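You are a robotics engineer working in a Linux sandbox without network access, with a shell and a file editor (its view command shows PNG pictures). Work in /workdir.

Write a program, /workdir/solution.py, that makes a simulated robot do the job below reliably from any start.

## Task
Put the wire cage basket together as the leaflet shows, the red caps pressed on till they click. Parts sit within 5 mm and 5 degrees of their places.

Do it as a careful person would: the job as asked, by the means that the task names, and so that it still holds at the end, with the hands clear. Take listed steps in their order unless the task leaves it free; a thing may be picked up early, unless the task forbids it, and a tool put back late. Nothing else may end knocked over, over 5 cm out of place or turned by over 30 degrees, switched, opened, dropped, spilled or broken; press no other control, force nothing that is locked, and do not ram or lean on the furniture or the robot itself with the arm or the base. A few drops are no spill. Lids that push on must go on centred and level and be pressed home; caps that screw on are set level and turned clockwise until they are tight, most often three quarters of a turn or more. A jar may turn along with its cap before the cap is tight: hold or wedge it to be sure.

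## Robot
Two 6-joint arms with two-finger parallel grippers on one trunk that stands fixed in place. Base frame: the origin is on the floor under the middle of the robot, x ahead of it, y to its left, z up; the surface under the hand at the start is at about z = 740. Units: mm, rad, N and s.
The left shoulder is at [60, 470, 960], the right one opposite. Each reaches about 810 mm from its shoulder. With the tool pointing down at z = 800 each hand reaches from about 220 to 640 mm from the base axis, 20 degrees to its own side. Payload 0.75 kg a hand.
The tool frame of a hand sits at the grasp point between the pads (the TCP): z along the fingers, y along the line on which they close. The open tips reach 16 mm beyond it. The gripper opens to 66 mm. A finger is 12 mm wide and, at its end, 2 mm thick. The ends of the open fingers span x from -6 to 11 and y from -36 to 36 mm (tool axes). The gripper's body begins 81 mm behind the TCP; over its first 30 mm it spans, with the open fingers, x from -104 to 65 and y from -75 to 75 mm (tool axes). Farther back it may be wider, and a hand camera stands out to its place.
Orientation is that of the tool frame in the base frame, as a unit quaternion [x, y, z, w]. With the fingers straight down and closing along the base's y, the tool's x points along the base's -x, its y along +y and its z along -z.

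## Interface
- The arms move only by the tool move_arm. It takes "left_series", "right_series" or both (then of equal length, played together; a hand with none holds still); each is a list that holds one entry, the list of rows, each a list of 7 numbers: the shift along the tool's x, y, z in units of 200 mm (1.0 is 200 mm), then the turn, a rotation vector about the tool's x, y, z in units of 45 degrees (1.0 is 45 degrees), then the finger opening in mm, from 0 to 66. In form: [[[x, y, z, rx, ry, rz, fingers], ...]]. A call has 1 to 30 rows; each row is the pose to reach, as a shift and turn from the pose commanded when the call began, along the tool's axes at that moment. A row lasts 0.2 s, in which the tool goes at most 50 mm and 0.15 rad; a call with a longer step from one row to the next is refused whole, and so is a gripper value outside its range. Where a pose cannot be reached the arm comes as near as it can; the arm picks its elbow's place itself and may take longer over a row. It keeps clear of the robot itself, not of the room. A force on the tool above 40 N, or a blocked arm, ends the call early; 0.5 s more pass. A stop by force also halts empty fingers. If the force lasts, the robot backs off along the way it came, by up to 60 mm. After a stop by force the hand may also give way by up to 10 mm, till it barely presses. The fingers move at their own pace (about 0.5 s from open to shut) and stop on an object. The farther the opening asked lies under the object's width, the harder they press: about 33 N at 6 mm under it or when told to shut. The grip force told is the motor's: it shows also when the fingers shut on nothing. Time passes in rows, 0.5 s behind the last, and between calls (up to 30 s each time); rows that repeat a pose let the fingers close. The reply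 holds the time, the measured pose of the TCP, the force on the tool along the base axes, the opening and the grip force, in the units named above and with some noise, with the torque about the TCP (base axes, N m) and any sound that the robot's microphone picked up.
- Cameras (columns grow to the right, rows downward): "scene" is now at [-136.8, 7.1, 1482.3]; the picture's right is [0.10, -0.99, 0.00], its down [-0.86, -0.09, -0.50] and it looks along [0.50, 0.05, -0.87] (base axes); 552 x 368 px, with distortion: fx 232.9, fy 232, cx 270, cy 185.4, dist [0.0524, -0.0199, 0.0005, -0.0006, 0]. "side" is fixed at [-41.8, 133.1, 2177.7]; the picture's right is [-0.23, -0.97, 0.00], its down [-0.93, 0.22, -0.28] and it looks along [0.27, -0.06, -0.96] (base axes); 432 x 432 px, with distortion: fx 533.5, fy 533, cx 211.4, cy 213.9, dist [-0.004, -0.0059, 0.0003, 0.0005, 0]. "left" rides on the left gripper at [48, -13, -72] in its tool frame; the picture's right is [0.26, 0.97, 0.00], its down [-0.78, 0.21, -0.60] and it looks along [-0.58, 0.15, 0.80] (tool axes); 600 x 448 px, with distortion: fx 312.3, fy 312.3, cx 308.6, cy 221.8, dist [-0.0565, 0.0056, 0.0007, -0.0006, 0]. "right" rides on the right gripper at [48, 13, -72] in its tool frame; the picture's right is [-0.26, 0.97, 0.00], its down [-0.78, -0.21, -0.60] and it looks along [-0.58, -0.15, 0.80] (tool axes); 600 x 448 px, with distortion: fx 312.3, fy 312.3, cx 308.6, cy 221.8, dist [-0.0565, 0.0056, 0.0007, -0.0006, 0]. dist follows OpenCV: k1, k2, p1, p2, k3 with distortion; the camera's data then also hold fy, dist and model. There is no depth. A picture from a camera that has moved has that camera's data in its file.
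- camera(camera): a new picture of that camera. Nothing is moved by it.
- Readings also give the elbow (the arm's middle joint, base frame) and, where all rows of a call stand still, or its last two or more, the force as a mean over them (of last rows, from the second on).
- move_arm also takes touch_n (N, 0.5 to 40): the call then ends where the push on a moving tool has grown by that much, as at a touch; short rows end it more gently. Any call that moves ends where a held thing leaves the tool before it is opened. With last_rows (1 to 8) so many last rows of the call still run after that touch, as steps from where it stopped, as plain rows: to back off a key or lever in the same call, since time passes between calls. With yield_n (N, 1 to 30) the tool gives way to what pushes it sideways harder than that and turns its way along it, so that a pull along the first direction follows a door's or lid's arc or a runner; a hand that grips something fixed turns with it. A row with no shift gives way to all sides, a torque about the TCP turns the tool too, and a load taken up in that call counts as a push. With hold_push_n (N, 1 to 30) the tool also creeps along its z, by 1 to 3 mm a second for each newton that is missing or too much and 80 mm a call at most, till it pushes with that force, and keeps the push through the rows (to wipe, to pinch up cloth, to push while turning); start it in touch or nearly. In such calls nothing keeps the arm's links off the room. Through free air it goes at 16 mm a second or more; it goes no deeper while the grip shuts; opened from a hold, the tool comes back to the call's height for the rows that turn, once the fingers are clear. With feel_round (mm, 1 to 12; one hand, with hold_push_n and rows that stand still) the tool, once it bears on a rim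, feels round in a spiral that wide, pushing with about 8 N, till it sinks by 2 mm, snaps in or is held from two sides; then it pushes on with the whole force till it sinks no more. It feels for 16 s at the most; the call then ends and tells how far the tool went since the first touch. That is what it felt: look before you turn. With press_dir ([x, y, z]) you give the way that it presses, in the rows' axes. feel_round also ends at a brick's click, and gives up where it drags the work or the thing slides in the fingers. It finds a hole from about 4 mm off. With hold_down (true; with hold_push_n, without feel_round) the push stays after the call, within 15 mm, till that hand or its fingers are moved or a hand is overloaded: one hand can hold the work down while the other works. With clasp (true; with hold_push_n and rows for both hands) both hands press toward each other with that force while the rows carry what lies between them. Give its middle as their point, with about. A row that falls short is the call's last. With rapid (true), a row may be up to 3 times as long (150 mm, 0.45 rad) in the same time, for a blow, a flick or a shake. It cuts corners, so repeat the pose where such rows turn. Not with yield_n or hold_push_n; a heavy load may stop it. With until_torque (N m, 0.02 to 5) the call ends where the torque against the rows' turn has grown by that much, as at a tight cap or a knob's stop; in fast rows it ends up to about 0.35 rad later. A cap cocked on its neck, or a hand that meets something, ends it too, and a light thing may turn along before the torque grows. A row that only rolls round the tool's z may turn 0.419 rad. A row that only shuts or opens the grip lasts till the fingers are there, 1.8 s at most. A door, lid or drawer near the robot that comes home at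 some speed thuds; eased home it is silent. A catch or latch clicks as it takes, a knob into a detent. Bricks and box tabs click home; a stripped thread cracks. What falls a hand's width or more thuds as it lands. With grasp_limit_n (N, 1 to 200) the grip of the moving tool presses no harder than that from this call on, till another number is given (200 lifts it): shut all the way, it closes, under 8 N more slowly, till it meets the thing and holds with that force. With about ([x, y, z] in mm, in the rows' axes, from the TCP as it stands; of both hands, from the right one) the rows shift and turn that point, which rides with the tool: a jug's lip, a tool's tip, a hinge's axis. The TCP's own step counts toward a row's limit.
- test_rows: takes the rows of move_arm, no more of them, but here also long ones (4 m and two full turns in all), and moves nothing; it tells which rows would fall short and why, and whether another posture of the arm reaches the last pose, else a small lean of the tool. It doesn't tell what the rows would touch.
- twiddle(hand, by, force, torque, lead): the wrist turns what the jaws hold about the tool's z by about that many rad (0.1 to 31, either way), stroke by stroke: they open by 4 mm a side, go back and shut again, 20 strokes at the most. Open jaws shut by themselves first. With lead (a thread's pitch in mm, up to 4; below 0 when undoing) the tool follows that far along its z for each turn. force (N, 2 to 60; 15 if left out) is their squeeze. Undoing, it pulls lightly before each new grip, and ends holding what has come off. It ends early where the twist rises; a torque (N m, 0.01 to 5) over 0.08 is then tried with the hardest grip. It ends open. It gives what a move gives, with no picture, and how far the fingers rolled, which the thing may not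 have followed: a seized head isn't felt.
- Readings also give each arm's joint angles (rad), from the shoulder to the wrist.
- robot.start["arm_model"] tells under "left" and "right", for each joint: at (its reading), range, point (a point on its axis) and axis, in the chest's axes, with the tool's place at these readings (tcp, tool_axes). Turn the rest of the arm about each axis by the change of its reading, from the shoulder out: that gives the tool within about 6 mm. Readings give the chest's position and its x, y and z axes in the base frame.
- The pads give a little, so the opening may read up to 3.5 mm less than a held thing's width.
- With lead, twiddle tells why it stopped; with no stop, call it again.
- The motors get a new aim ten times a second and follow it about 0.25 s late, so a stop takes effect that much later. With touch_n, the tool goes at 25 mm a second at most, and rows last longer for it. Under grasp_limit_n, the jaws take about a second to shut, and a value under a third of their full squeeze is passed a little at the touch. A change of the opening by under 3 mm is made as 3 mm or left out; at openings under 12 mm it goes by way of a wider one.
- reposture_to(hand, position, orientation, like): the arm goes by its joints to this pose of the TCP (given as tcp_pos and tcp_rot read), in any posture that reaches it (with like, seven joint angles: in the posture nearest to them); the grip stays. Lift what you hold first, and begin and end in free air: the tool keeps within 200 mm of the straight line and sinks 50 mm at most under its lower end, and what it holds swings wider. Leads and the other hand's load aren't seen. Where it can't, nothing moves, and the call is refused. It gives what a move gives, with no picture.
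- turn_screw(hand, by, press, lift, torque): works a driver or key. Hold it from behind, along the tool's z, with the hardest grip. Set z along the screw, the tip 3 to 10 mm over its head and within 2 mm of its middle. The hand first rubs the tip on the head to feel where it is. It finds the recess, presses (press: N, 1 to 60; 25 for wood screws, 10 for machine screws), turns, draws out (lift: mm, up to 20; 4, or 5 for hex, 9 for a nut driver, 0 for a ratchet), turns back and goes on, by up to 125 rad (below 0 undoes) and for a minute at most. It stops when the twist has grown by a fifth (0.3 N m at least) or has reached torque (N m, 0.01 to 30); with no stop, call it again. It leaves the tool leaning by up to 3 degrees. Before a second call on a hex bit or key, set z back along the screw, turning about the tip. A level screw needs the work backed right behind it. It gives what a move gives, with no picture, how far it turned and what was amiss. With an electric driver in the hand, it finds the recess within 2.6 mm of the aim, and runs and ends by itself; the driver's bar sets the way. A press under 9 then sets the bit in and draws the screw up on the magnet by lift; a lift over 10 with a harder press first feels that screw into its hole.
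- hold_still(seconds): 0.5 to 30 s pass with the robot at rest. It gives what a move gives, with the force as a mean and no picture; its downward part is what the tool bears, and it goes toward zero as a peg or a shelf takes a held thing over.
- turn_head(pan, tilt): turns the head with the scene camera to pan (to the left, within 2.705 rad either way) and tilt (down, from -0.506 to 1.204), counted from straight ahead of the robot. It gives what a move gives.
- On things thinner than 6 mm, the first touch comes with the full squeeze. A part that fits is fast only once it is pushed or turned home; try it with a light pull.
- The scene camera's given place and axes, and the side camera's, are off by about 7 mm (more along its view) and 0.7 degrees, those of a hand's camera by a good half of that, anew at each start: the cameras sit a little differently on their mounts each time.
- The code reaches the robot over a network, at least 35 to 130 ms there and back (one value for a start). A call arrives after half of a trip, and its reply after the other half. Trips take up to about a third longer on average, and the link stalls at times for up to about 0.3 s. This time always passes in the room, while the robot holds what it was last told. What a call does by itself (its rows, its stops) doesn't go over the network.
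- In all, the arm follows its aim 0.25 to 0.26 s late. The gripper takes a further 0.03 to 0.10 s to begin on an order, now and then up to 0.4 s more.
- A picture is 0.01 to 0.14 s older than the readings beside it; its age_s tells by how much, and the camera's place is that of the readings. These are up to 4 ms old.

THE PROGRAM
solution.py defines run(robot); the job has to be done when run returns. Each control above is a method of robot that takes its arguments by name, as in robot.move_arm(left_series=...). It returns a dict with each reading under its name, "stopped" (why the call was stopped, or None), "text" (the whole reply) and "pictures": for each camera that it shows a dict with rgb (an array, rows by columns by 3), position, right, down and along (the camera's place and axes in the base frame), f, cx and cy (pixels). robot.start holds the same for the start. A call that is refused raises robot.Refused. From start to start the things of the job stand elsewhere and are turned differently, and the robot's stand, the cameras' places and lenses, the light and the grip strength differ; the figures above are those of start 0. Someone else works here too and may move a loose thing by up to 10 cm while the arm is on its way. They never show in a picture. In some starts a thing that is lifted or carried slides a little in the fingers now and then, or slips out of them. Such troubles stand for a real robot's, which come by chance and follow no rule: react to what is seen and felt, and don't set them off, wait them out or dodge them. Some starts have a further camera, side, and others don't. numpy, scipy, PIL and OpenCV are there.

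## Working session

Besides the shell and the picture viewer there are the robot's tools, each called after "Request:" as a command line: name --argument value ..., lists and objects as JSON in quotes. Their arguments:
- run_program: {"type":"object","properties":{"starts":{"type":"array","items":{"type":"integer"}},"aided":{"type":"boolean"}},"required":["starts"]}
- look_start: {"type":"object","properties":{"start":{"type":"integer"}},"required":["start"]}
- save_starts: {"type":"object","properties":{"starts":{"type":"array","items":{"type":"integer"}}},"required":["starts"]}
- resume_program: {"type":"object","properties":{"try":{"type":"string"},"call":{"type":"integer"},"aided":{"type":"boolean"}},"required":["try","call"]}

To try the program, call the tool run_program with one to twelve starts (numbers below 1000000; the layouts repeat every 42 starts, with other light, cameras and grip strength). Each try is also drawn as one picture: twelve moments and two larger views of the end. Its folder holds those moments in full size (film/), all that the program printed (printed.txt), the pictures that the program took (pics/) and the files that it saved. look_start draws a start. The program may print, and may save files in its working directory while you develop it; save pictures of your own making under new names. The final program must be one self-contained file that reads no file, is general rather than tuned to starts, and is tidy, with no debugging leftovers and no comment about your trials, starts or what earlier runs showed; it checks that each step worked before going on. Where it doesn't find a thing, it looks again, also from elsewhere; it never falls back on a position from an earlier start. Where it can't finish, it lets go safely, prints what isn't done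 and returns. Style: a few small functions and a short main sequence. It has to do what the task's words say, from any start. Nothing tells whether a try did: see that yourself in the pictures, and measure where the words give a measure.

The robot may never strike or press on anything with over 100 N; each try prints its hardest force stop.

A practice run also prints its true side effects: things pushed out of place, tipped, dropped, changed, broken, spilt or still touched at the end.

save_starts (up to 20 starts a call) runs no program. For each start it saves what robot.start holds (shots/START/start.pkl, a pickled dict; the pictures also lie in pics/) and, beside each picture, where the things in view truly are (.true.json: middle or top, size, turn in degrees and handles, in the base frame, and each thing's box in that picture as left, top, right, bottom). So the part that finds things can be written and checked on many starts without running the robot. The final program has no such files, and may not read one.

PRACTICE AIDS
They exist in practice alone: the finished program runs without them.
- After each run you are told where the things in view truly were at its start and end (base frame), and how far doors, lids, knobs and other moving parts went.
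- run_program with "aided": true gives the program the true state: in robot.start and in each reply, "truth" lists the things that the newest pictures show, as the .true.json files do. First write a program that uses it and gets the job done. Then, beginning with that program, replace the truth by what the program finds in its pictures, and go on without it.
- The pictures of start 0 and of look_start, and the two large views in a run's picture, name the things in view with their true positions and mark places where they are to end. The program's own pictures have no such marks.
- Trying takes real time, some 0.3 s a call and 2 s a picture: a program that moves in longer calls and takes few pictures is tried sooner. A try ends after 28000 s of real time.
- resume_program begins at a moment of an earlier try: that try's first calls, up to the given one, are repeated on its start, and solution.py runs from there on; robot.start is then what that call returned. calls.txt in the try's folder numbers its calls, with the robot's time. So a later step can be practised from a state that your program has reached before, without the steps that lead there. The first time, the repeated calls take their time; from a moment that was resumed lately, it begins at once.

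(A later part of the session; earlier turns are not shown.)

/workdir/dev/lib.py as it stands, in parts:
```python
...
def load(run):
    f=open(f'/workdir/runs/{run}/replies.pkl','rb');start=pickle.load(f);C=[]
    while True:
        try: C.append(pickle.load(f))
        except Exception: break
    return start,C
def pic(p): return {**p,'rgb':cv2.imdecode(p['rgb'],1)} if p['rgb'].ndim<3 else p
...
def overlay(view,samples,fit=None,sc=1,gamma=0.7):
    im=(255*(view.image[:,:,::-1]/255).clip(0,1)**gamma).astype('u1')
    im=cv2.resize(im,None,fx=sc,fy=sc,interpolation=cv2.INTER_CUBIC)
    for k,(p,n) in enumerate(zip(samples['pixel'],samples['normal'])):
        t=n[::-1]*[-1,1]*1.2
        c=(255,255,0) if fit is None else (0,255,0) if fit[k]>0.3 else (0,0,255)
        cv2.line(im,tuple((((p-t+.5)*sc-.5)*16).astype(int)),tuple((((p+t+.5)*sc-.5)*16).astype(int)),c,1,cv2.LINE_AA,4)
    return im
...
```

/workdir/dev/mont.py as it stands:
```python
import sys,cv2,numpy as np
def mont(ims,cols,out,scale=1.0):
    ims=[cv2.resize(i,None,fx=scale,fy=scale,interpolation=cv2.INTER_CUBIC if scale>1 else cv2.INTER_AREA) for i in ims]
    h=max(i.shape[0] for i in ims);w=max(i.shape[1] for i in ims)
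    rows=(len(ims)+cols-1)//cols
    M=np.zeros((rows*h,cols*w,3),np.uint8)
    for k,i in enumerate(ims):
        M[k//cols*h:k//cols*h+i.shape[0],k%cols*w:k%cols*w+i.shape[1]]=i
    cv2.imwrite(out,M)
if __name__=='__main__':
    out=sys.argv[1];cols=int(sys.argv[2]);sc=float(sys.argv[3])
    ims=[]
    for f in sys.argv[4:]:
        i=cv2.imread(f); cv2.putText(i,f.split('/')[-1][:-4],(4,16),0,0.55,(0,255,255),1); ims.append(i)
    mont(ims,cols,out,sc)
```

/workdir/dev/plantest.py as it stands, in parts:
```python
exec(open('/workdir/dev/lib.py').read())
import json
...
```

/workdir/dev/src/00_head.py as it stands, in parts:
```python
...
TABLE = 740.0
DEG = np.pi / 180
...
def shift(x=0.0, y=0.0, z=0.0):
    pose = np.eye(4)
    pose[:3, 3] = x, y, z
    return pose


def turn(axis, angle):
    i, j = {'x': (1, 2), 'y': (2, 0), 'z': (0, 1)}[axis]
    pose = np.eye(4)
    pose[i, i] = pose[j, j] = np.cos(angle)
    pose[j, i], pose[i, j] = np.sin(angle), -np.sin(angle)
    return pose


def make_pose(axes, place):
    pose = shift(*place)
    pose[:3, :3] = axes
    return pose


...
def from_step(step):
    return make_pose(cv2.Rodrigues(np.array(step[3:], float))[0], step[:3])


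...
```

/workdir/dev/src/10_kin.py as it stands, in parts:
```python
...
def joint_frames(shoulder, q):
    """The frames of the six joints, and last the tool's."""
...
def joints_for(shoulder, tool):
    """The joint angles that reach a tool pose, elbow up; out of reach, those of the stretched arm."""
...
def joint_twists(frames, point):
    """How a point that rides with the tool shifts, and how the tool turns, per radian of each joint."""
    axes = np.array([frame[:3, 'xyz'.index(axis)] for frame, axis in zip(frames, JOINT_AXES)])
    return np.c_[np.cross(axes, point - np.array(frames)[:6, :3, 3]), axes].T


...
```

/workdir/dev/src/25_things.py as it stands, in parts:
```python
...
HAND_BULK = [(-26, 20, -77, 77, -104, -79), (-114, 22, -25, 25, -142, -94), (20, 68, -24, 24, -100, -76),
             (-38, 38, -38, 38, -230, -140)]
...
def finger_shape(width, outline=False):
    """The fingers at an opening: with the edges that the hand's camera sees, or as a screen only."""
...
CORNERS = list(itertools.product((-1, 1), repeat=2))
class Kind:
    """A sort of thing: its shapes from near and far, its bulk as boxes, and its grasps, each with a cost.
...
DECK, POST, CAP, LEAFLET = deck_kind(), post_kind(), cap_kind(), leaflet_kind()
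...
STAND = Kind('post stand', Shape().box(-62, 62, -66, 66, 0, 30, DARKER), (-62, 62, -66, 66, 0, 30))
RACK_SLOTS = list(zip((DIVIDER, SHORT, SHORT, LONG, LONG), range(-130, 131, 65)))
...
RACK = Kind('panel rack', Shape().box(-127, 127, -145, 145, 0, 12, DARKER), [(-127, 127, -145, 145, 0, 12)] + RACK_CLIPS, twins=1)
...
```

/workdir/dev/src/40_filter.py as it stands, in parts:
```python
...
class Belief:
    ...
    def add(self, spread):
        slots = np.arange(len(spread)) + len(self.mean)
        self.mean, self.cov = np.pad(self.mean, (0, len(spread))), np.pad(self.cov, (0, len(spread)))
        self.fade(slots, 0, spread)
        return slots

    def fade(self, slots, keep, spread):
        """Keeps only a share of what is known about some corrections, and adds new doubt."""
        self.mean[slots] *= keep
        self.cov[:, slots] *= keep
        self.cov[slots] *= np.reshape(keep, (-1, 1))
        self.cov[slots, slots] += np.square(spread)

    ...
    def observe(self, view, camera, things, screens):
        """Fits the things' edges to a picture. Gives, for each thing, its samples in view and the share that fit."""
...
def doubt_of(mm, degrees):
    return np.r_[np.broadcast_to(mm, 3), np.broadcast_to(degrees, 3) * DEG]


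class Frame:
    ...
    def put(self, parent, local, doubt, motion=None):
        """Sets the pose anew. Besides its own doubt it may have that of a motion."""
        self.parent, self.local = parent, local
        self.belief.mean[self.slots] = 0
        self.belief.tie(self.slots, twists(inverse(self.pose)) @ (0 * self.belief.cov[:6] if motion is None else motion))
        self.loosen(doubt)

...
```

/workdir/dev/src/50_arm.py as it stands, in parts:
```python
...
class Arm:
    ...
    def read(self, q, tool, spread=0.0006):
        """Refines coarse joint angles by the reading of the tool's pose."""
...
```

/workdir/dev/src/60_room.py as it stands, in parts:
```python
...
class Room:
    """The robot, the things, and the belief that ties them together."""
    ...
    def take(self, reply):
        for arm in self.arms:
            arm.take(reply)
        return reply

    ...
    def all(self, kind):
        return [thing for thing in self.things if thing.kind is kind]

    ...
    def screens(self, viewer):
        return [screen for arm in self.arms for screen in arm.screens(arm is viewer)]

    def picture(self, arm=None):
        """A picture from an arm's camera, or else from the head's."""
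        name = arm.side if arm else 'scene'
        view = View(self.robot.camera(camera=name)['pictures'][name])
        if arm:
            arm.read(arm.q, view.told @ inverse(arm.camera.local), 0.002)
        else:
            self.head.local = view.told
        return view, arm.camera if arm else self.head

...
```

View /tmp/m.png

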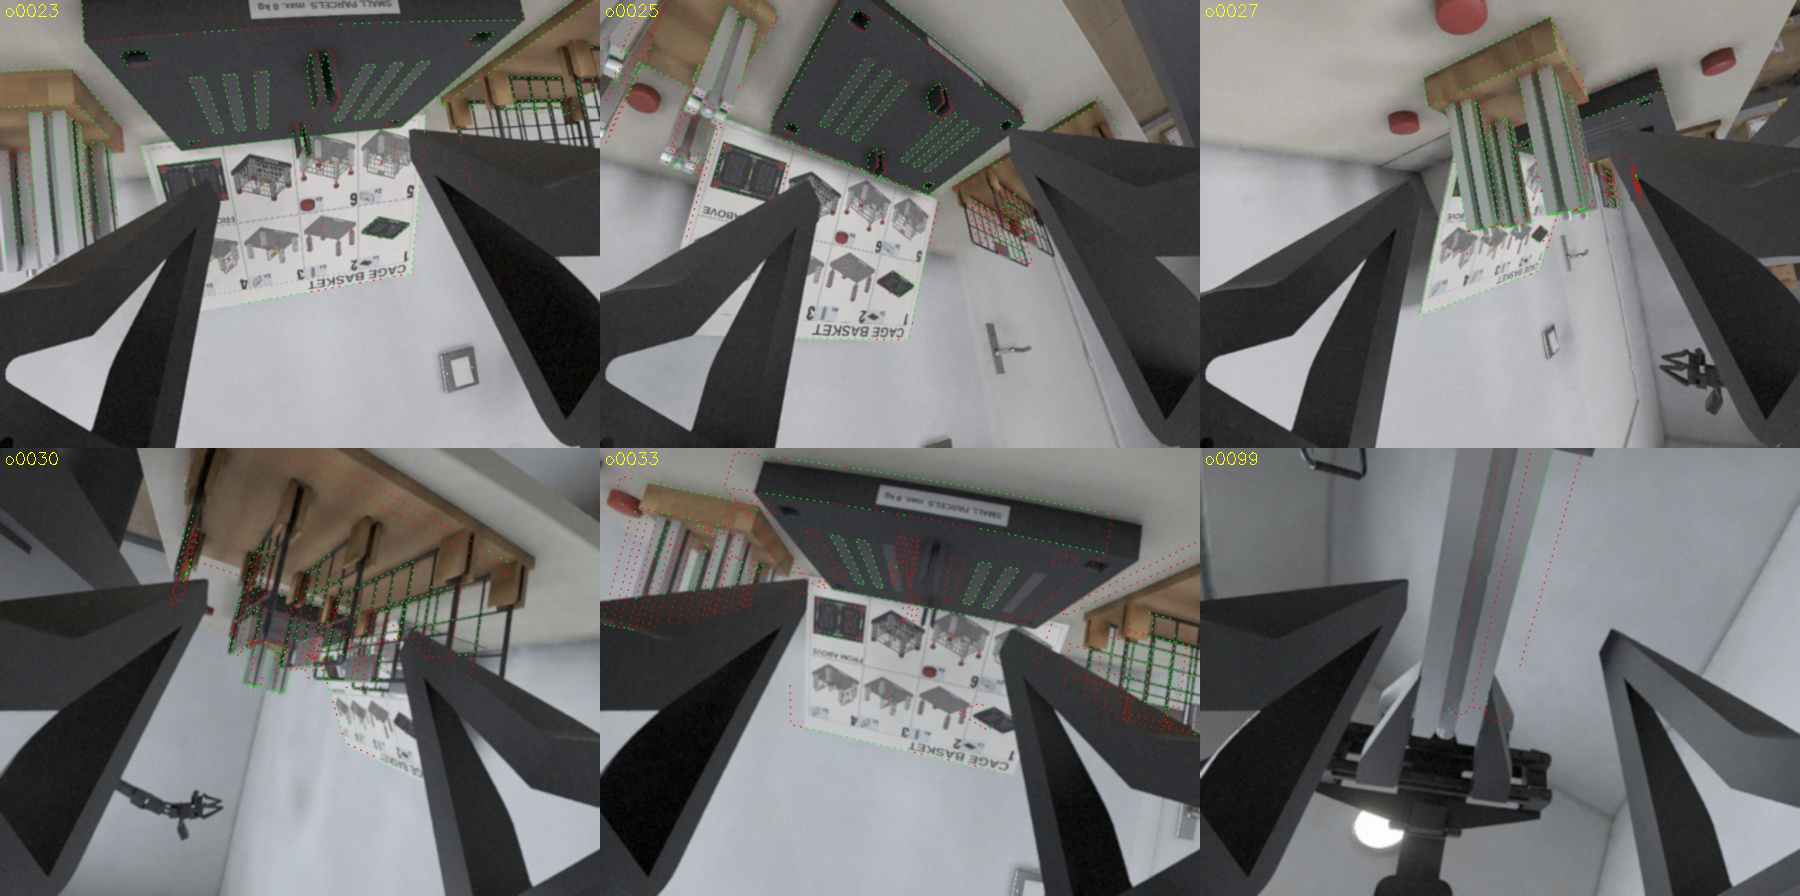

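```bash
cd /workdir/dev; cat > replay.py <<'E'
exec(open('/workdir/dev/lib.py').read())
class Replay:
    """Feeds recorded calls to a Room: iterate to get (call number, viewer) with the room's readings set."""
    def __init__(s,run): s.start,s.C=load(run)
    def camera(s,camera): return {'pictures':{camera:pic(s.cur['pictures'][camera])}}
    def walk(s,room,a=0,b=None):
        for k,(n,kw,r) in list(enumerate(s.C,1))[a:b]:
            if isinstance(r,str): continue
            if n=='camera': s.cur=r;yield k,{'left':room.arms[0],'right':room.arms[1]}.get(kw['camera'])
            else: room.take(r)
    def truths(s,b):
        o={}
        for r in [s.start]+[c[2] for c in s.C[:b]]:
            t=r.get('truth',[]);t=t['things'] if isinstance(t,dict) else t
            for x in t:
                if 'centre' in x: o[x['name'],tuple(x['centre'])]=x
        return list(o.values())
def fingers(room,arm):
    arm.pads.put(arm, np.eye(4), doubt_of(0.15, 0.05));arm.pads.kind = Kind('fingers', finger_shape(arm.width, True), HAND_BULK)
    room.belief.observe(*room.picture(arm), [arm.pads], [])
def fmt(r): return ' '.join(f"{t.kind.name[:2]}:{n:.0f}/{f*100:.0f}" for t,(n,f) in r.items() if n>8)
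E
cat > c1.py <<'E'
from replay import *
import plantest
R=Replay(sys.argv[1]);room=Room(R);B=room.belief;z=doubt_of((.4,.4,.1),(.03,.03,.3))
T={t['name']:t for t in plantest.truths(int(sys.argv[1].split('start')[1]))[::-1]+R.truths(200)[::-1]}
for t in T.values():
    P=shift(*t['centre'][:2],TABLE)@turn('z',t.get('yaw',0)*DEG)
    for key,kind in (('deck',DECK),('stand',STAND),('rack',RACK)):
        if key in t['name']: room.add(kind,None,P,z)
    if t['name']=='leaflet': room.add(LEAFLET,None,P@shift(0,-96,0),doubt_of((4,4,.2),(.1,.1,1)))
for sx,sy in CORNERS: room.add(POST,room.all(STAND)[0],shift(36*sx,40*sy,8),doubt_of(.4,.6))
for k,y in RACK_SLOTS: room.add(k,room.all(RACK)[0],shift(0,y,12),doubt_of((1,.7,.3),(1.5,.2,.4)))
ims=[]
for k,a in R.walk(room,0,int(sys.argv[2])):
    if k<13: fingers(room,a);continue
    if k<18: continue
    if a: B.fade(a.play,0,np.full(6,float(sys.argv[3])*DEG))
    v,c=room.picture(a);r=B.observe(v,c,room.things,room.screens(a));ims.append(overlay(v,B.last[0],B.last[2]))
    print(k,a and a.side,fmt(r))
    if a: print('    q',a.q/DEG,'off',B.mean[a.offsets]/DEG,'play',(B.mean[a.play]/DEG).round(2).tolist(),'base',B.mean[a.base.slots]/doubt_of(1,1),'cam',B.mean[a.camera.slots]/doubt_of(1,1))
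    else: print('    head',B.mean[c.slots]/doubt_of(1,1))
for t in room.things: print(t.kind.name,B.mean[t.slots]/doubt_of(1,1))
mont(ims[:12],4,'/tmp/m.png',.75)
E
python3 c1.py 011_start1 44 0.3
```

```text
18 None pa:35/96 po:19/79 de:113/75 le:72/95 po:15/90 po:12/47 po:16/56 po:12/53 di:22/85 sh:23/75 sh:22/78 lo:25/85 lo:24/88
    head [12.   2.  17.4  0.1  0.9 -0.1]
20 right po:76/77 de:35/81 le:47/85 po:63/80 po:41/63 po:169/80 po:108/75 sh:39/31
    q [  -8.7   38.6   76.9   43.5   90.5 -124.8] off [ 0.5  0.2 -0.1 -1.9  1.7  0.5] play [0.09, 0.03, -0.02, -0.07, 0.06, 0.01] base [ 6.1 -0.   1.2 -0.   0.   0.1] cam [-0.   2.3 -1.8 -0.1 -0.  -0. ]
23 right pa:61/80 po:53/81 de:412/68 le:102/81 po:151/87 po:75/80 po:69/71 sh:17/76 lo:80/78 lo:63/82
    q [ 84.6  28.7  95.5 -61.4  51.1 103.8] off [ 0.4  0.3 -0.3 -2.   2.1  0.5] play [0.02, 0.02, 0.05, -0.04, 0.15, -0.02] base [ 5.9  1.4  0.2 -0.1 -0.1  0.1] cam [ 0.1  2.2 -1.8 -0.1 -0.1 -0. ]
25 right pa:52/79 po:24/70 de:361/61 le:131/83 po:99/78 po:72/69 po:54/72 po:36/68 lo:90/59 lo:93/81
    q [58.3 -3.  96.5  1.  59.8  3.6] off [ 0.4  0.2 -0.2 -2.   2.3  0.5] play [-0.02, -0.12, 0.1, 0.0, 0.07, -0.04] base [ 6.4  1.2 -0.4 -0.1 -0.   0.1] cam [ 0.1  2.2 -1.8 -0.1 -0.1 -0. ]
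27 right pa:14/94 po:82/73 de:65/73 le:66/77 po:46/60 po:105/79 po:128/78 po:157/82 lo:56/33
    q [ -17.     5.3  133.9   67.3   56.3 -131.7] off [ 0.4  0.1 -0.2 -2.   2.2  0.5] play [0.03, -0.03, 0.04, -0.03, -0.06, 0.03] base [ 6.5  1.4 -0.4 -0.1 -0.   0.1] cam [ 0.1  2.2 -1.8 -0.1 -0.1 -0. ]
30 left pa:105/76 de:59/45 le:58/62 po:21/66 po:28/66 po:11/76 po:12/87 di:74/23 sh:128/51 sh:130/58 lo:187/58 lo:140/57
    q [ 50.8  23.3 104.9 -35.7  89.4 142.8] off [-0.3 -0.  -0.1  2.   0.1 -0.5] play [-0.05, -0.01, -0.01, 0.07, 0.0, -0.01] base [ 0.8  0.4  0.7  0.   0.  -0. ] cam [-0.2  2.6 -1.   0.  -0.   0.4]
33 left pa:43/82 po:70/78 de:395/62 le:87/79 po:85/57 po:40/44 po:113/71 po:31/62 lo:85/67 lo:108/66
    q [ -88.    16.   117.1   62.    54.8 -120.6] off [-0.5  0.3 -0.5  2.   0.2 -0.9] play [-0.13, 0.14, -0.02, 0.06, -0.1, 0.0] base [-1.3 -0.1 -0.7  0.2 -0.1 -0.1] cam [-0.1  2.4 -1.  -0.1 -0.1  0.3]
35 left pa:76/82 po:52/82 de:371/59 le:111/90 po:55/85 po:33/77 sh:46/65 lo:129/69 lo:136/75
    q [-78.4   5.9  84.8  21.3  79.6 -69.8] off [-0.5  0.3 -0.5  2.   0.1 -0.9] play [-0.13, 0.01, -0.01, -0.02, -0.03, -0.0] base [-1.7 -0.1 -0.4  0.2 -0.1 -0.1] cam [-0.1  2.4 -1.  -0.1 -0.1  0.3]
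37 left pa:56/73 po:35/69 de:301/61 le:57/84 po:38/60 po:42/69 po:19/49 po:19/52 di:100/57 sh:100/68 sh:139/45 lo:219/53 lo:171/78
    q [ -1.5  -8.2 103.7  -2.1  84.4  78.8] off [-0.5  0.5 -0.6  2.   0.1 -1. ] play [0.01, 0.06, -0.2, 0.04, 0.16, 0.03] base [-1.6 -0.3  0.3  0.2 -0.2 -0.1] cam [ 0.   2.5 -1.1 -0.  -0.2  0.3]
39 None pa:35/97 po:21/80 de:113/75 le:72/94 po:15/87 po:12/45 po:16/55 po:12/53 di:22/82 sh:23/75 sh:22/74 lo:24/81 lo:24/88
    head [12.6  3.7 17.2  0.2  0.9 -0. ]
41 right pa:26/64 de:237/60 le:107/78 po:100/88 po:226/86 po:87/88 po:80/85 sh:49/40 sh:45/42 lo:60/69 lo:66/28
    q [ 20.8  18.  102.8  51.7  49.6 -94.5] off [ 0.4  0.1 -0.1 -2.   2.2  0.5] play [-0.06, 0.0, 0.03, -0.06, -0.04, 0.01] base [ 6.5  1.4 -0.8 -0.1 -0.   0.1] cam [ 0.1  2.2 -1.8 -0.1 -0.1 -0. ]
43 right pa:10/55 de:160/64 le:112/79 po:97/85 po:201/89 po:138/74 po:35/72 sh:50/39 lo:64/52 lo:68/29
    q [ 22.2  21.5 101.8  53.7  47.4 -94.3] off [ 0.4  0.1 -0.1 -2.   2.2  0.5] play [-0.03, 0.02, 0.0, -0.08, -0.07, 0.06] base [ 6.5  1.4 -0.9 -0.1 -0.1  0.1] cam [ 0.2  2.2 -1.8 -0.1 -0.1 -0. ]
panel rack [-0.2 -0.  -0.  -0.   0.  -0.2]
post stand [-0.1  0.1  0.  -0.   0.  -0. ]
deck [ 0.3 -0.2 -0.   0.   0.  -0.3]
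leaflet [-0.3 -0.7  0.1  0.   0.1 -0.5]
post [-0.3 -0.2  0.1 -0.1  0.2  0.2]
post [ 0.  -0.1 -0.   0.1  0.1  0.1]
post [-0.   0.1  0.1  0.1  0.1 -0.2]
post [ 0.  -0.3  0.2  0.   0.1  0.1]
divider [-0.3  0.7  0.1 -0.1  0.1  0.2]
short panel [ 0.4  0.4  0.  -0.6 -0.  -0.1]
short panel [-0.   0.  -0.2 -0.8  0.  -0.1]
long panel [-0.1  0.4 -0.2 -0.7  0.2 -0. ]
long panel [ 0.   0.5 -0.2 -0.5  0.1 -0.2]
```

```bash
cd /workdir/dev; cat > j6.py <<'E'
from replay import *
def track(run):
    R=Replay(run);room=Room(R);cmd={};out=[]
    for k,(n,kw,r) in enumerate(R.C,1):
        if n=='camera' or isinstance(r,str): continue
        room.take(r)
        if n=='reposture_to': cmd[kw['hand']]=make_pose(Rotation.from_quat(kw['orientation']).as_matrix(),kw['position'])
        if n=='move_arm':
            for a in room.arms:
                if a.side+'_series' in kw and a.side in cmd:
                    rows=kw[a.side+'_series'][0];cmd[a.side]=cmd[a.side]@from_step(rows[-1][:6]*doubt_of(200,45))
                    out.append((k,a.side,len(rows),joints_for(a.shoulder,cmd[a.side]),a.q,r))
    return out
if __name__=='__main__':
  last={};I=lambda x:' '.join(f'{v*1000:4.0f}' for v in x)
  for k,s,n,c,q,r in track(sys.argv[1]):
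    if s in last and int(sys.argv[2])<=k<=int(sys.argv[3]):
        tau=joint_twists(joint_frames((0,0,0),q),joint_frames((0,0,0),q)[-1][:3,3]).T@np.r_[np.array(r[s+'_contact_force'])/1000,r[s+'_wrist_torque']]
        print(k,s[0],n,'dc',I(c-last[s][0]),'| dq',I(q-last[s][1]),'| e',I(q-c),'| tau',tau, (q/DEG).round() if n>6 else '')
    last[s]=c,q
E
python3 j6.py 011_start1 40 108
```

```text
40 r 19 dc  360  741  189  908  373 -1649 | dq  366  728  195  890  358 -1638 | e    2    2   19   -6   -1   -2 | tau [ 0.6 -0.1  1.2 -0.3  0.9 -0.1] [ 21.  18. 103.  52.  50. -94.]
42 r 5 dc   30   55  -10   38  -46    2 | dq   24   61  -18   36  -38    3 | e   -5    8   10   -8    7   -0 | tau [ 0.5 -0.2  1.1 -0.3  0.9 -0.1] 
44 r 5 dc   42   66  -20   40  -57  -20 | dq   42   64  -19   35  -58  -14 | e   -5    5   12  -13    6    6 | tau [ 0.5 -0.3  1.2 -0.3  0.9 -0.1] 
45 r 2 dc    3  -14    7   -8   -3    8 | dq    6    0    0   -3   -6    4 | e   -2   19    5   -7    3    2 | tau [ 0.1  0.3  0.4 -0.   0.2  0.1] 
46 r 2 dc    0    0    0    0    0    0 | dq    2   -0   -1    0    3    0 | e    0   19    4   -7    6    2 | tau [ 0.6  0.1  0.8 -0.1  0.3  0.1] 
47 r 4 dc   -0  -29   -1  -17   15   17 | dq    2   -6   -0  -18    6    7 | e    3   43    5   -8   -4   -8 | tau [-0.2  2.6  0.2 -0.1 -1.  -0. ] 
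48 r 4 dc   -3  -29   -0   -9   12   22 | dq   -4  -36   -1   -8   17   34 | e    1   35    4   -8    0    4 | tau [-0.7  1.9  0.1 -0.1 -0.9  0.1] 
49 r 4 dc    4  -10  -34  -33   28   44 | dq   -1   -7  -24  -26   27   34 | e   -3   38   15   -0   -0   -6 | tau [ 0.   2.8  1.6 -0.5 -0.2  0. ] 
50 r 4 dc   -1  -30  -27  -49   40   62 | dq    0  -35  -21  -49   32   63 | e   -2   33   20   -0   -8   -5 | tau [-0.3  1.9  1.  -0.3 -0.3  0. ] 
52 r 30 dc   -0 -473 -295 -1181  -21 2080 | dq   -3 -497 -297 -1174  -18 2077 | e   -5    8   19    7   -5   -8 | tau [-0.3  0.4  2.   0.1  1.2  0. ] [ 25.  -8.  81. -18.  48.  32.]
53 r 17 dc  416  900 -373 -295   65  537 | dq  420  904 -382 -297   81  542 | e   -1   12    9    5   10   -3 | tau [-0.9  1.1  2.5  0.2  1.9 -0. ] [ 49.  44.  59. -35.  52.  63.]
55 l 18 dc -603 1080 -686 -375  789  901 | dq -604 1071 -682 -364  777  898 | e    5    8   16    4   -2    1 | tau [-0.5  1.5  2.6  0.3  1.8  0. ] [-34.  38.  53. -21.  73.  52.]
57 r 5 dc   11  -33   74  -72  -66   68 | dq    8    1   54  -58  -64   61 | e   -5   46  -10   19   12  -10 | tau [ 0.9  0.7 -2.  -0.1 -1.9  0.1] 
58 r 4 dc    2   -5  -12   -4    5   -2 | dq    1   -8    7  -11   -6    0 | e   -5   44    8   12    1   -8 | tau [ 0.6  1.9 -0.1  0.2 -1.   0. ] 
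59 r 2 dc    1   -6    7   -4   -1    7 | dq    1   -1   -0   -5    3    4 | e   -5   49    1   11    5  -10 | tau [ 0.4  2.7  0.3  0.3 -0.9  0. ] 
60 r 2 dc    0   -4   -0    3   -5    1 | dq    1   -8    1   -2  -11    7 | e   -5   44    2    6   -1   -5 | tau [ 1.2  1.1 -1.7 -0.1 -1.8 -0. ] 
61 r 4 dc   -3   11    1    5    9   -7 | dq   -0   -0    5    2    6   -2 | e   -2   33    6    3   -4    1 | tau [ 0.8  0.5 -1.4 -0.1 -1.4 -0. ] 
63 r 4 dc    2   17    5   -9  -16    5 | dq    0   -0    2   -5   -5    4 | e   -3   16    3    7    7   -0 | tau [-0.2 -0.5 -0.6 -0.1 -0.2  0.1] 
64 r 2 dc   -0    2    2    2   -3   -3 | dq    1    0    1   -4   -3    5 | e   -2   14    3    1    7    8 | tau [-0.1 -0.6 -0.3 -0.1  0.1  0.1] 
65 r 2 dc   -1    2    1    2   -2   -2 | dq   -0    2    0    9   -2  -12 | e   -1   14    2    7    7   -2 | tau [-0.7  0.3  1.4  0.1  1.  -0.1] 
66 r 4 dc   -5  -13    0   10   -4   -5 | dq   -1    0   -1    9   -2   -6 | e    3   27    1    7   10   -3 | tau [ 0.6  0.4 -1.  -0.  -0.9  0. ] 
67 r 2 dc   -2    0   -1   -5   -1    5 | dq   -4   -0    1   -0   -2   -0 | e    1   26    2   12    9   -8 | tau [-0.5  0.4  0.5 -0.   0.4 -0. ] 
69 r 4 dc    8   21    1  -15   -3   13 | dq    1    5    7  -24  -16   23 | e   -6    9    9    3   -4    2 | tau [ 0.6 -0.6 -0.7  0.  -0.3  0.1] 
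70 r 4 dc    2    5    7    0    4    5 | dq    4    7    4   -3    5    6 | e   -4   12    5   -0   -3    2 | tau [ 0.  -0.2  0.1  0.1  0.1  0. ] 
71 r 2 dc   -1    9    4   -8  -14    8 | dq   -0    8   -1    0   -2   -1 | e   -4   12    1    8   10   -6 | tau [-0.8 -0.5  0.3 -0.2  0.6 -0. ] 
72 r 2 dc    0    7   -1   -4   -6    6 | dq   -0    4    3   -6   -9    2 | e   -4    9    4    6    7  -11 | tau [-0.4 -1.1 -0.4 -0.2  0.4 -0.1] 
73 r 4 dc    0   18    3   -9  -12   18 | dq   -1   18    0   -7  -12   14 | e   -5    8    1    7    7  -15 | tau [-0.2 -2.  -0.8 -0.2  0.3 -0. ] 
75 r 5 dc   -2    5   13    8    8   -5 | dq    0    1    1   -4   -2    4 | e   -4    4  -11   -5   -3   -5 | tau [ 0.1 -6.1 -4.3 -1.  -1.   0. ] 
76 r 5 dc    0    9    8    6    4    1 | dq    0   -3    5   -2   -0   10 | e   -4   -8  -13  -13   -7    4 | tau [ 0.3 -8.6 -6.3 -1.4 -1.7  0.1] 
77 r 6 dc    0   16   12   10    5    1 | dq    2   -2    4   -3    4    5 | e   -1  -26  -21  -25   -9    8 | tau [  0.1 -12.5  -7.6  -1.9  -1.3  -0. ] 
78 r 9 dc   -0  -42  -33  -21  -14   -3 | dq   -2   -1   -6   12    3  -19 | e   -3   16    6    8    8   -9 | tau [-0.5  0.7  1.2  0.2  0.9 -0. ] [ 49.  45.  64. -40.  46.  69.]
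79 r 2 dc    0    0    0    0    0    0 | dq    0    0   -0   -5   -5   12 | e   -3   16    6    2    3    3 | tau [ 0.6  0.   0.3  0.1  0.2 -0. ] 
80 r 7 dc   52 -156  129    0   53   34 | dq   53 -134  124    3   47   32 | e   -2   39    1    5   -2    1 | tau [ 0.5  1.  -1.4 -0.  -1.5  0.1] [ 52.  37.  71. -41.  48.  72.]
82 l 18 dc  603 -1080  702  375 -789 -901 | dq  597 -1067  682  367 -779 -898 | e   -1   21   -4   -4    8    4 | tau [ 0.4  0.5 -1.1  0.1 -0.7 -0. ] [  0. -23.  92.  -0.  29.   0.]
83 r 19 dc -919 -1042  361  716 -348 -1251 | dq -908 -1061  358  694 -335 -1237 | e    9   20   -2  -17   11   15 | tau [ 0.4  0.3 -0.9  0.1 -0.6 -0. ] [  0. -23.  92.  -1.  29.   1.]
85 r 18 dc  337  637  219  586  429 -1419 | dq  327  623  226  600  412 -1436 | e   -1    6    6   -2   -7   -3 | tau [-0.2 -0.9 -0.5 -0.  -0.1 -0. ] [ 19.  12. 105.  34.  52. -82.]
87 r 4 dc   22   44   15   25  -67  -14 | dq   21   46   13   24  -61  -14 | e   -2    8    4   -3   -1   -3 | tau [ 0.  -0.3  0.2 -0.1  0.3 -0. ] 
89 r 5 dc   31   64   -1   31  -70  -23 | dq   31   65    1   32  -66  -21 | e   -3    8    6   -2    3   -1 | tau [ 0.4 -0.5  0.2  0.   0.4 -0. ] 
90 r 2 dc    2  -11    1  -10    4    8 | dq    4    0   -1  -16    2   17 | e   -1   19    4   -8    1    9 | tau [ 0.2  0.2 -0.1  0.1 -0.1  0. ] 
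91 r 2 dc    0    0    0    0    0    0 | dq   -0   -0    1    5   -2   -9 | e   -1   19    5   -4   -1    0 | tau [-0.   0.1  0.   0.  -0.2 -0. ] 
92 r 4 dc   -3  -30   -0   -7    9    6 | dq   -0  -17   -1   -7   11    6 | e    1   32    4   -3    0   -1 | tau [-0.2  1.4 -0.2  0.  -0.7  0. ] 
93 r 4 dc    0  -13  -29  -20   33   31 | dq   -1  -11  -20  -23   31   40 | e    0   34   13   -7   -2    8 | tau [-0.1  2.2  1.3 -0.3 -0.1  0.1] 
94 r 4 dc   -1  -26    8   -4   13    5 | dq    0  -29   -1   -1   17   -5 | e    1   31    5   -4    2   -1 | tau [-0.1  1.4 -0.9  0.  -1.2 -0. ] 
95 r 4 dc    1  -21  -55  -41   68   61 | dq   -2  -20  -41  -30   62   47 | e   -1   32   18    8   -4  -15 | tau [ 0.   1.7  0.8 -0.1 -0.3  0.1] 
97 r 13 dc  671  133 -664 -531  260 1370 | dq  670  113 -667 -533  263 1380 | e   -2   12   15    6   -2   -5 | tau [ 0.2  1.3  2.6  0.1  1.6 -0. ] [61. 21. 64.  2. 67.  1.]
98 l 23 dc -566  949 -135 -1481  956 1995 | dq -562  937 -118 -1469  947 1992 | e    2    8   13    7   -1    1 | tau [-0.9 -0.6  0.9  0.6  1.1 -0. ] [-32.  30.  85. -84.  83. 114.]
100 l 5 dc  -50    4   -1  -19  -53   -6 | dq  -29    2   -0  -14  -43   -5 | e   23    7   14   12    9    2 | tau [ 0.5 -1.1  0.7  0.5  1.4  0.1] 
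102 l 5 dc  -63   27  -18  -29  -55    6 | dq  -56   26  -16  -25  -64    7 | e   31    6   16   16    0    2 | tau [ 1.  -0.4  0.9  0.7  1.1  0. ] 
103 l 2 dc   -2  -13   11   -1   -7    9 | dq   -2    0    0   -1   -5   10 | e   31   19    5   16    2    3 | tau [ 2.9  0.6 -0.   0.2 -0.4  0.1] 
104 l 4 dc  -14    0    0   -8    8   -6 | dq  -23   -0    0   -4   -2   -0 | e   22   19    5   21   -7    9 | tau [ 2.   1.   0.3  0.4 -0.5  0.1] 
105 l 4 dc   -2   16    0  -15    8    6 | dq   -2    7    2  -16   13    8 | e   23   10    7   19   -3   10 | tau [ 0.4 -0.   0.1  0.3 -0.   0.1] 
106 l 2 dc   -2  -10    2   -8   -0   -2 | dq   -1    0    0   -3    1   -7 | e   24   20    5   24   -1    5 | tau [ 0.9  0.9  0.8  0.7 -0.2  0.1] 
107 l 2 dc   -1    0    0   -4   -2    7 | dq   -2    0    0   -7   -0    4 | e   22   20    5   21    0    2 | tau [1.2 1.2 1.3 1.  0.  0.1] 
108 l 2 dc    0    0    0    0    0    0 | dq  -13   -0    1   -4   -4   -4 | e    9   20    6   17   -4   -2 | tau [ 1.3  1.1  0.1  0.2 -0.6  0. ] 
```

```bash
cd /workdir; ls dev dev/src runs; wc -l dev/src/*.py dev/*.py
```

```text
dev:
base0.py
build.py
c1.py
d1.py
ex2.py
ex3.py
ex4.py
ex5.py
ex6.py
ex7.py
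f1.py
f2.py
findtest.py
g2.py
g3.py
geo.py
hooks.py
j1.py
j2.py
j3.py
j4.py
j5.py
j6.py
k1.py
layouts.py
lib.py
mont.py
plantest.py
poses.pkl
reach.py
replay.py
src
topv.py

dev/src:
00_head.py
10_kin.py
20_shape.py
25_things.py
30_view.py
40_filter.py
50_arm.py
60_room.py
65_find.py
70_plan.py
75_survey.py
80_skills.py

runs:
002_start1
004_start0
005_start0
006_start0
007_start0
007_start10
007_start6
008_start17
008_start2
009_start11
009_start20
009_start3
010_start1
010_start25
011_start1
    61 dev/src/00_head.py
    40 dev/src/10_kin.py
    53 dev/src/20_shape.py
   153 dev/src/25_things.py
   111 dev/src/30_view.py
   141 dev/src/40_filter.py
   162 dev/src/50_arm.py
    59 dev/src/60_room.py
    48 dev/src/65_find.py
   152 dev/src/70_plan.py
    79 dev/src/75_survey.py
   132 dev/src/80_skills.py
    78 dev/base0.py
    10 dev/build.py
    22 dev/c1.py
    40 dev/d1.py
    34 dev/ex2.py
    38 dev/ex3.py
    43 dev/ex4.py
    26 dev/ex5.py
    25 dev/ex6.py
     8 dev/ex7.py
    28 dev/f1.py
    35 dev/f2.py
    12 dev/findtest.py
    62 dev/g2.py
    19 dev/g3.py
    56 dev/geo.py
    50 dev/hooks.py
    20 dev/j1.py
    11 dev/j2.py
    34 dev/j3.py
    23 dev/j4.py
     7 dev/j5.py
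    20 dev/j6.py
    25 dev/k1.py
    13 dev/layouts.py
    34 dev/lib.py
    15 dev/mont.py
    44 dev/plantest.py
    26 dev/reach.py
    21 dev/replay.py
    14 dev/topv.py
  2084 total
```

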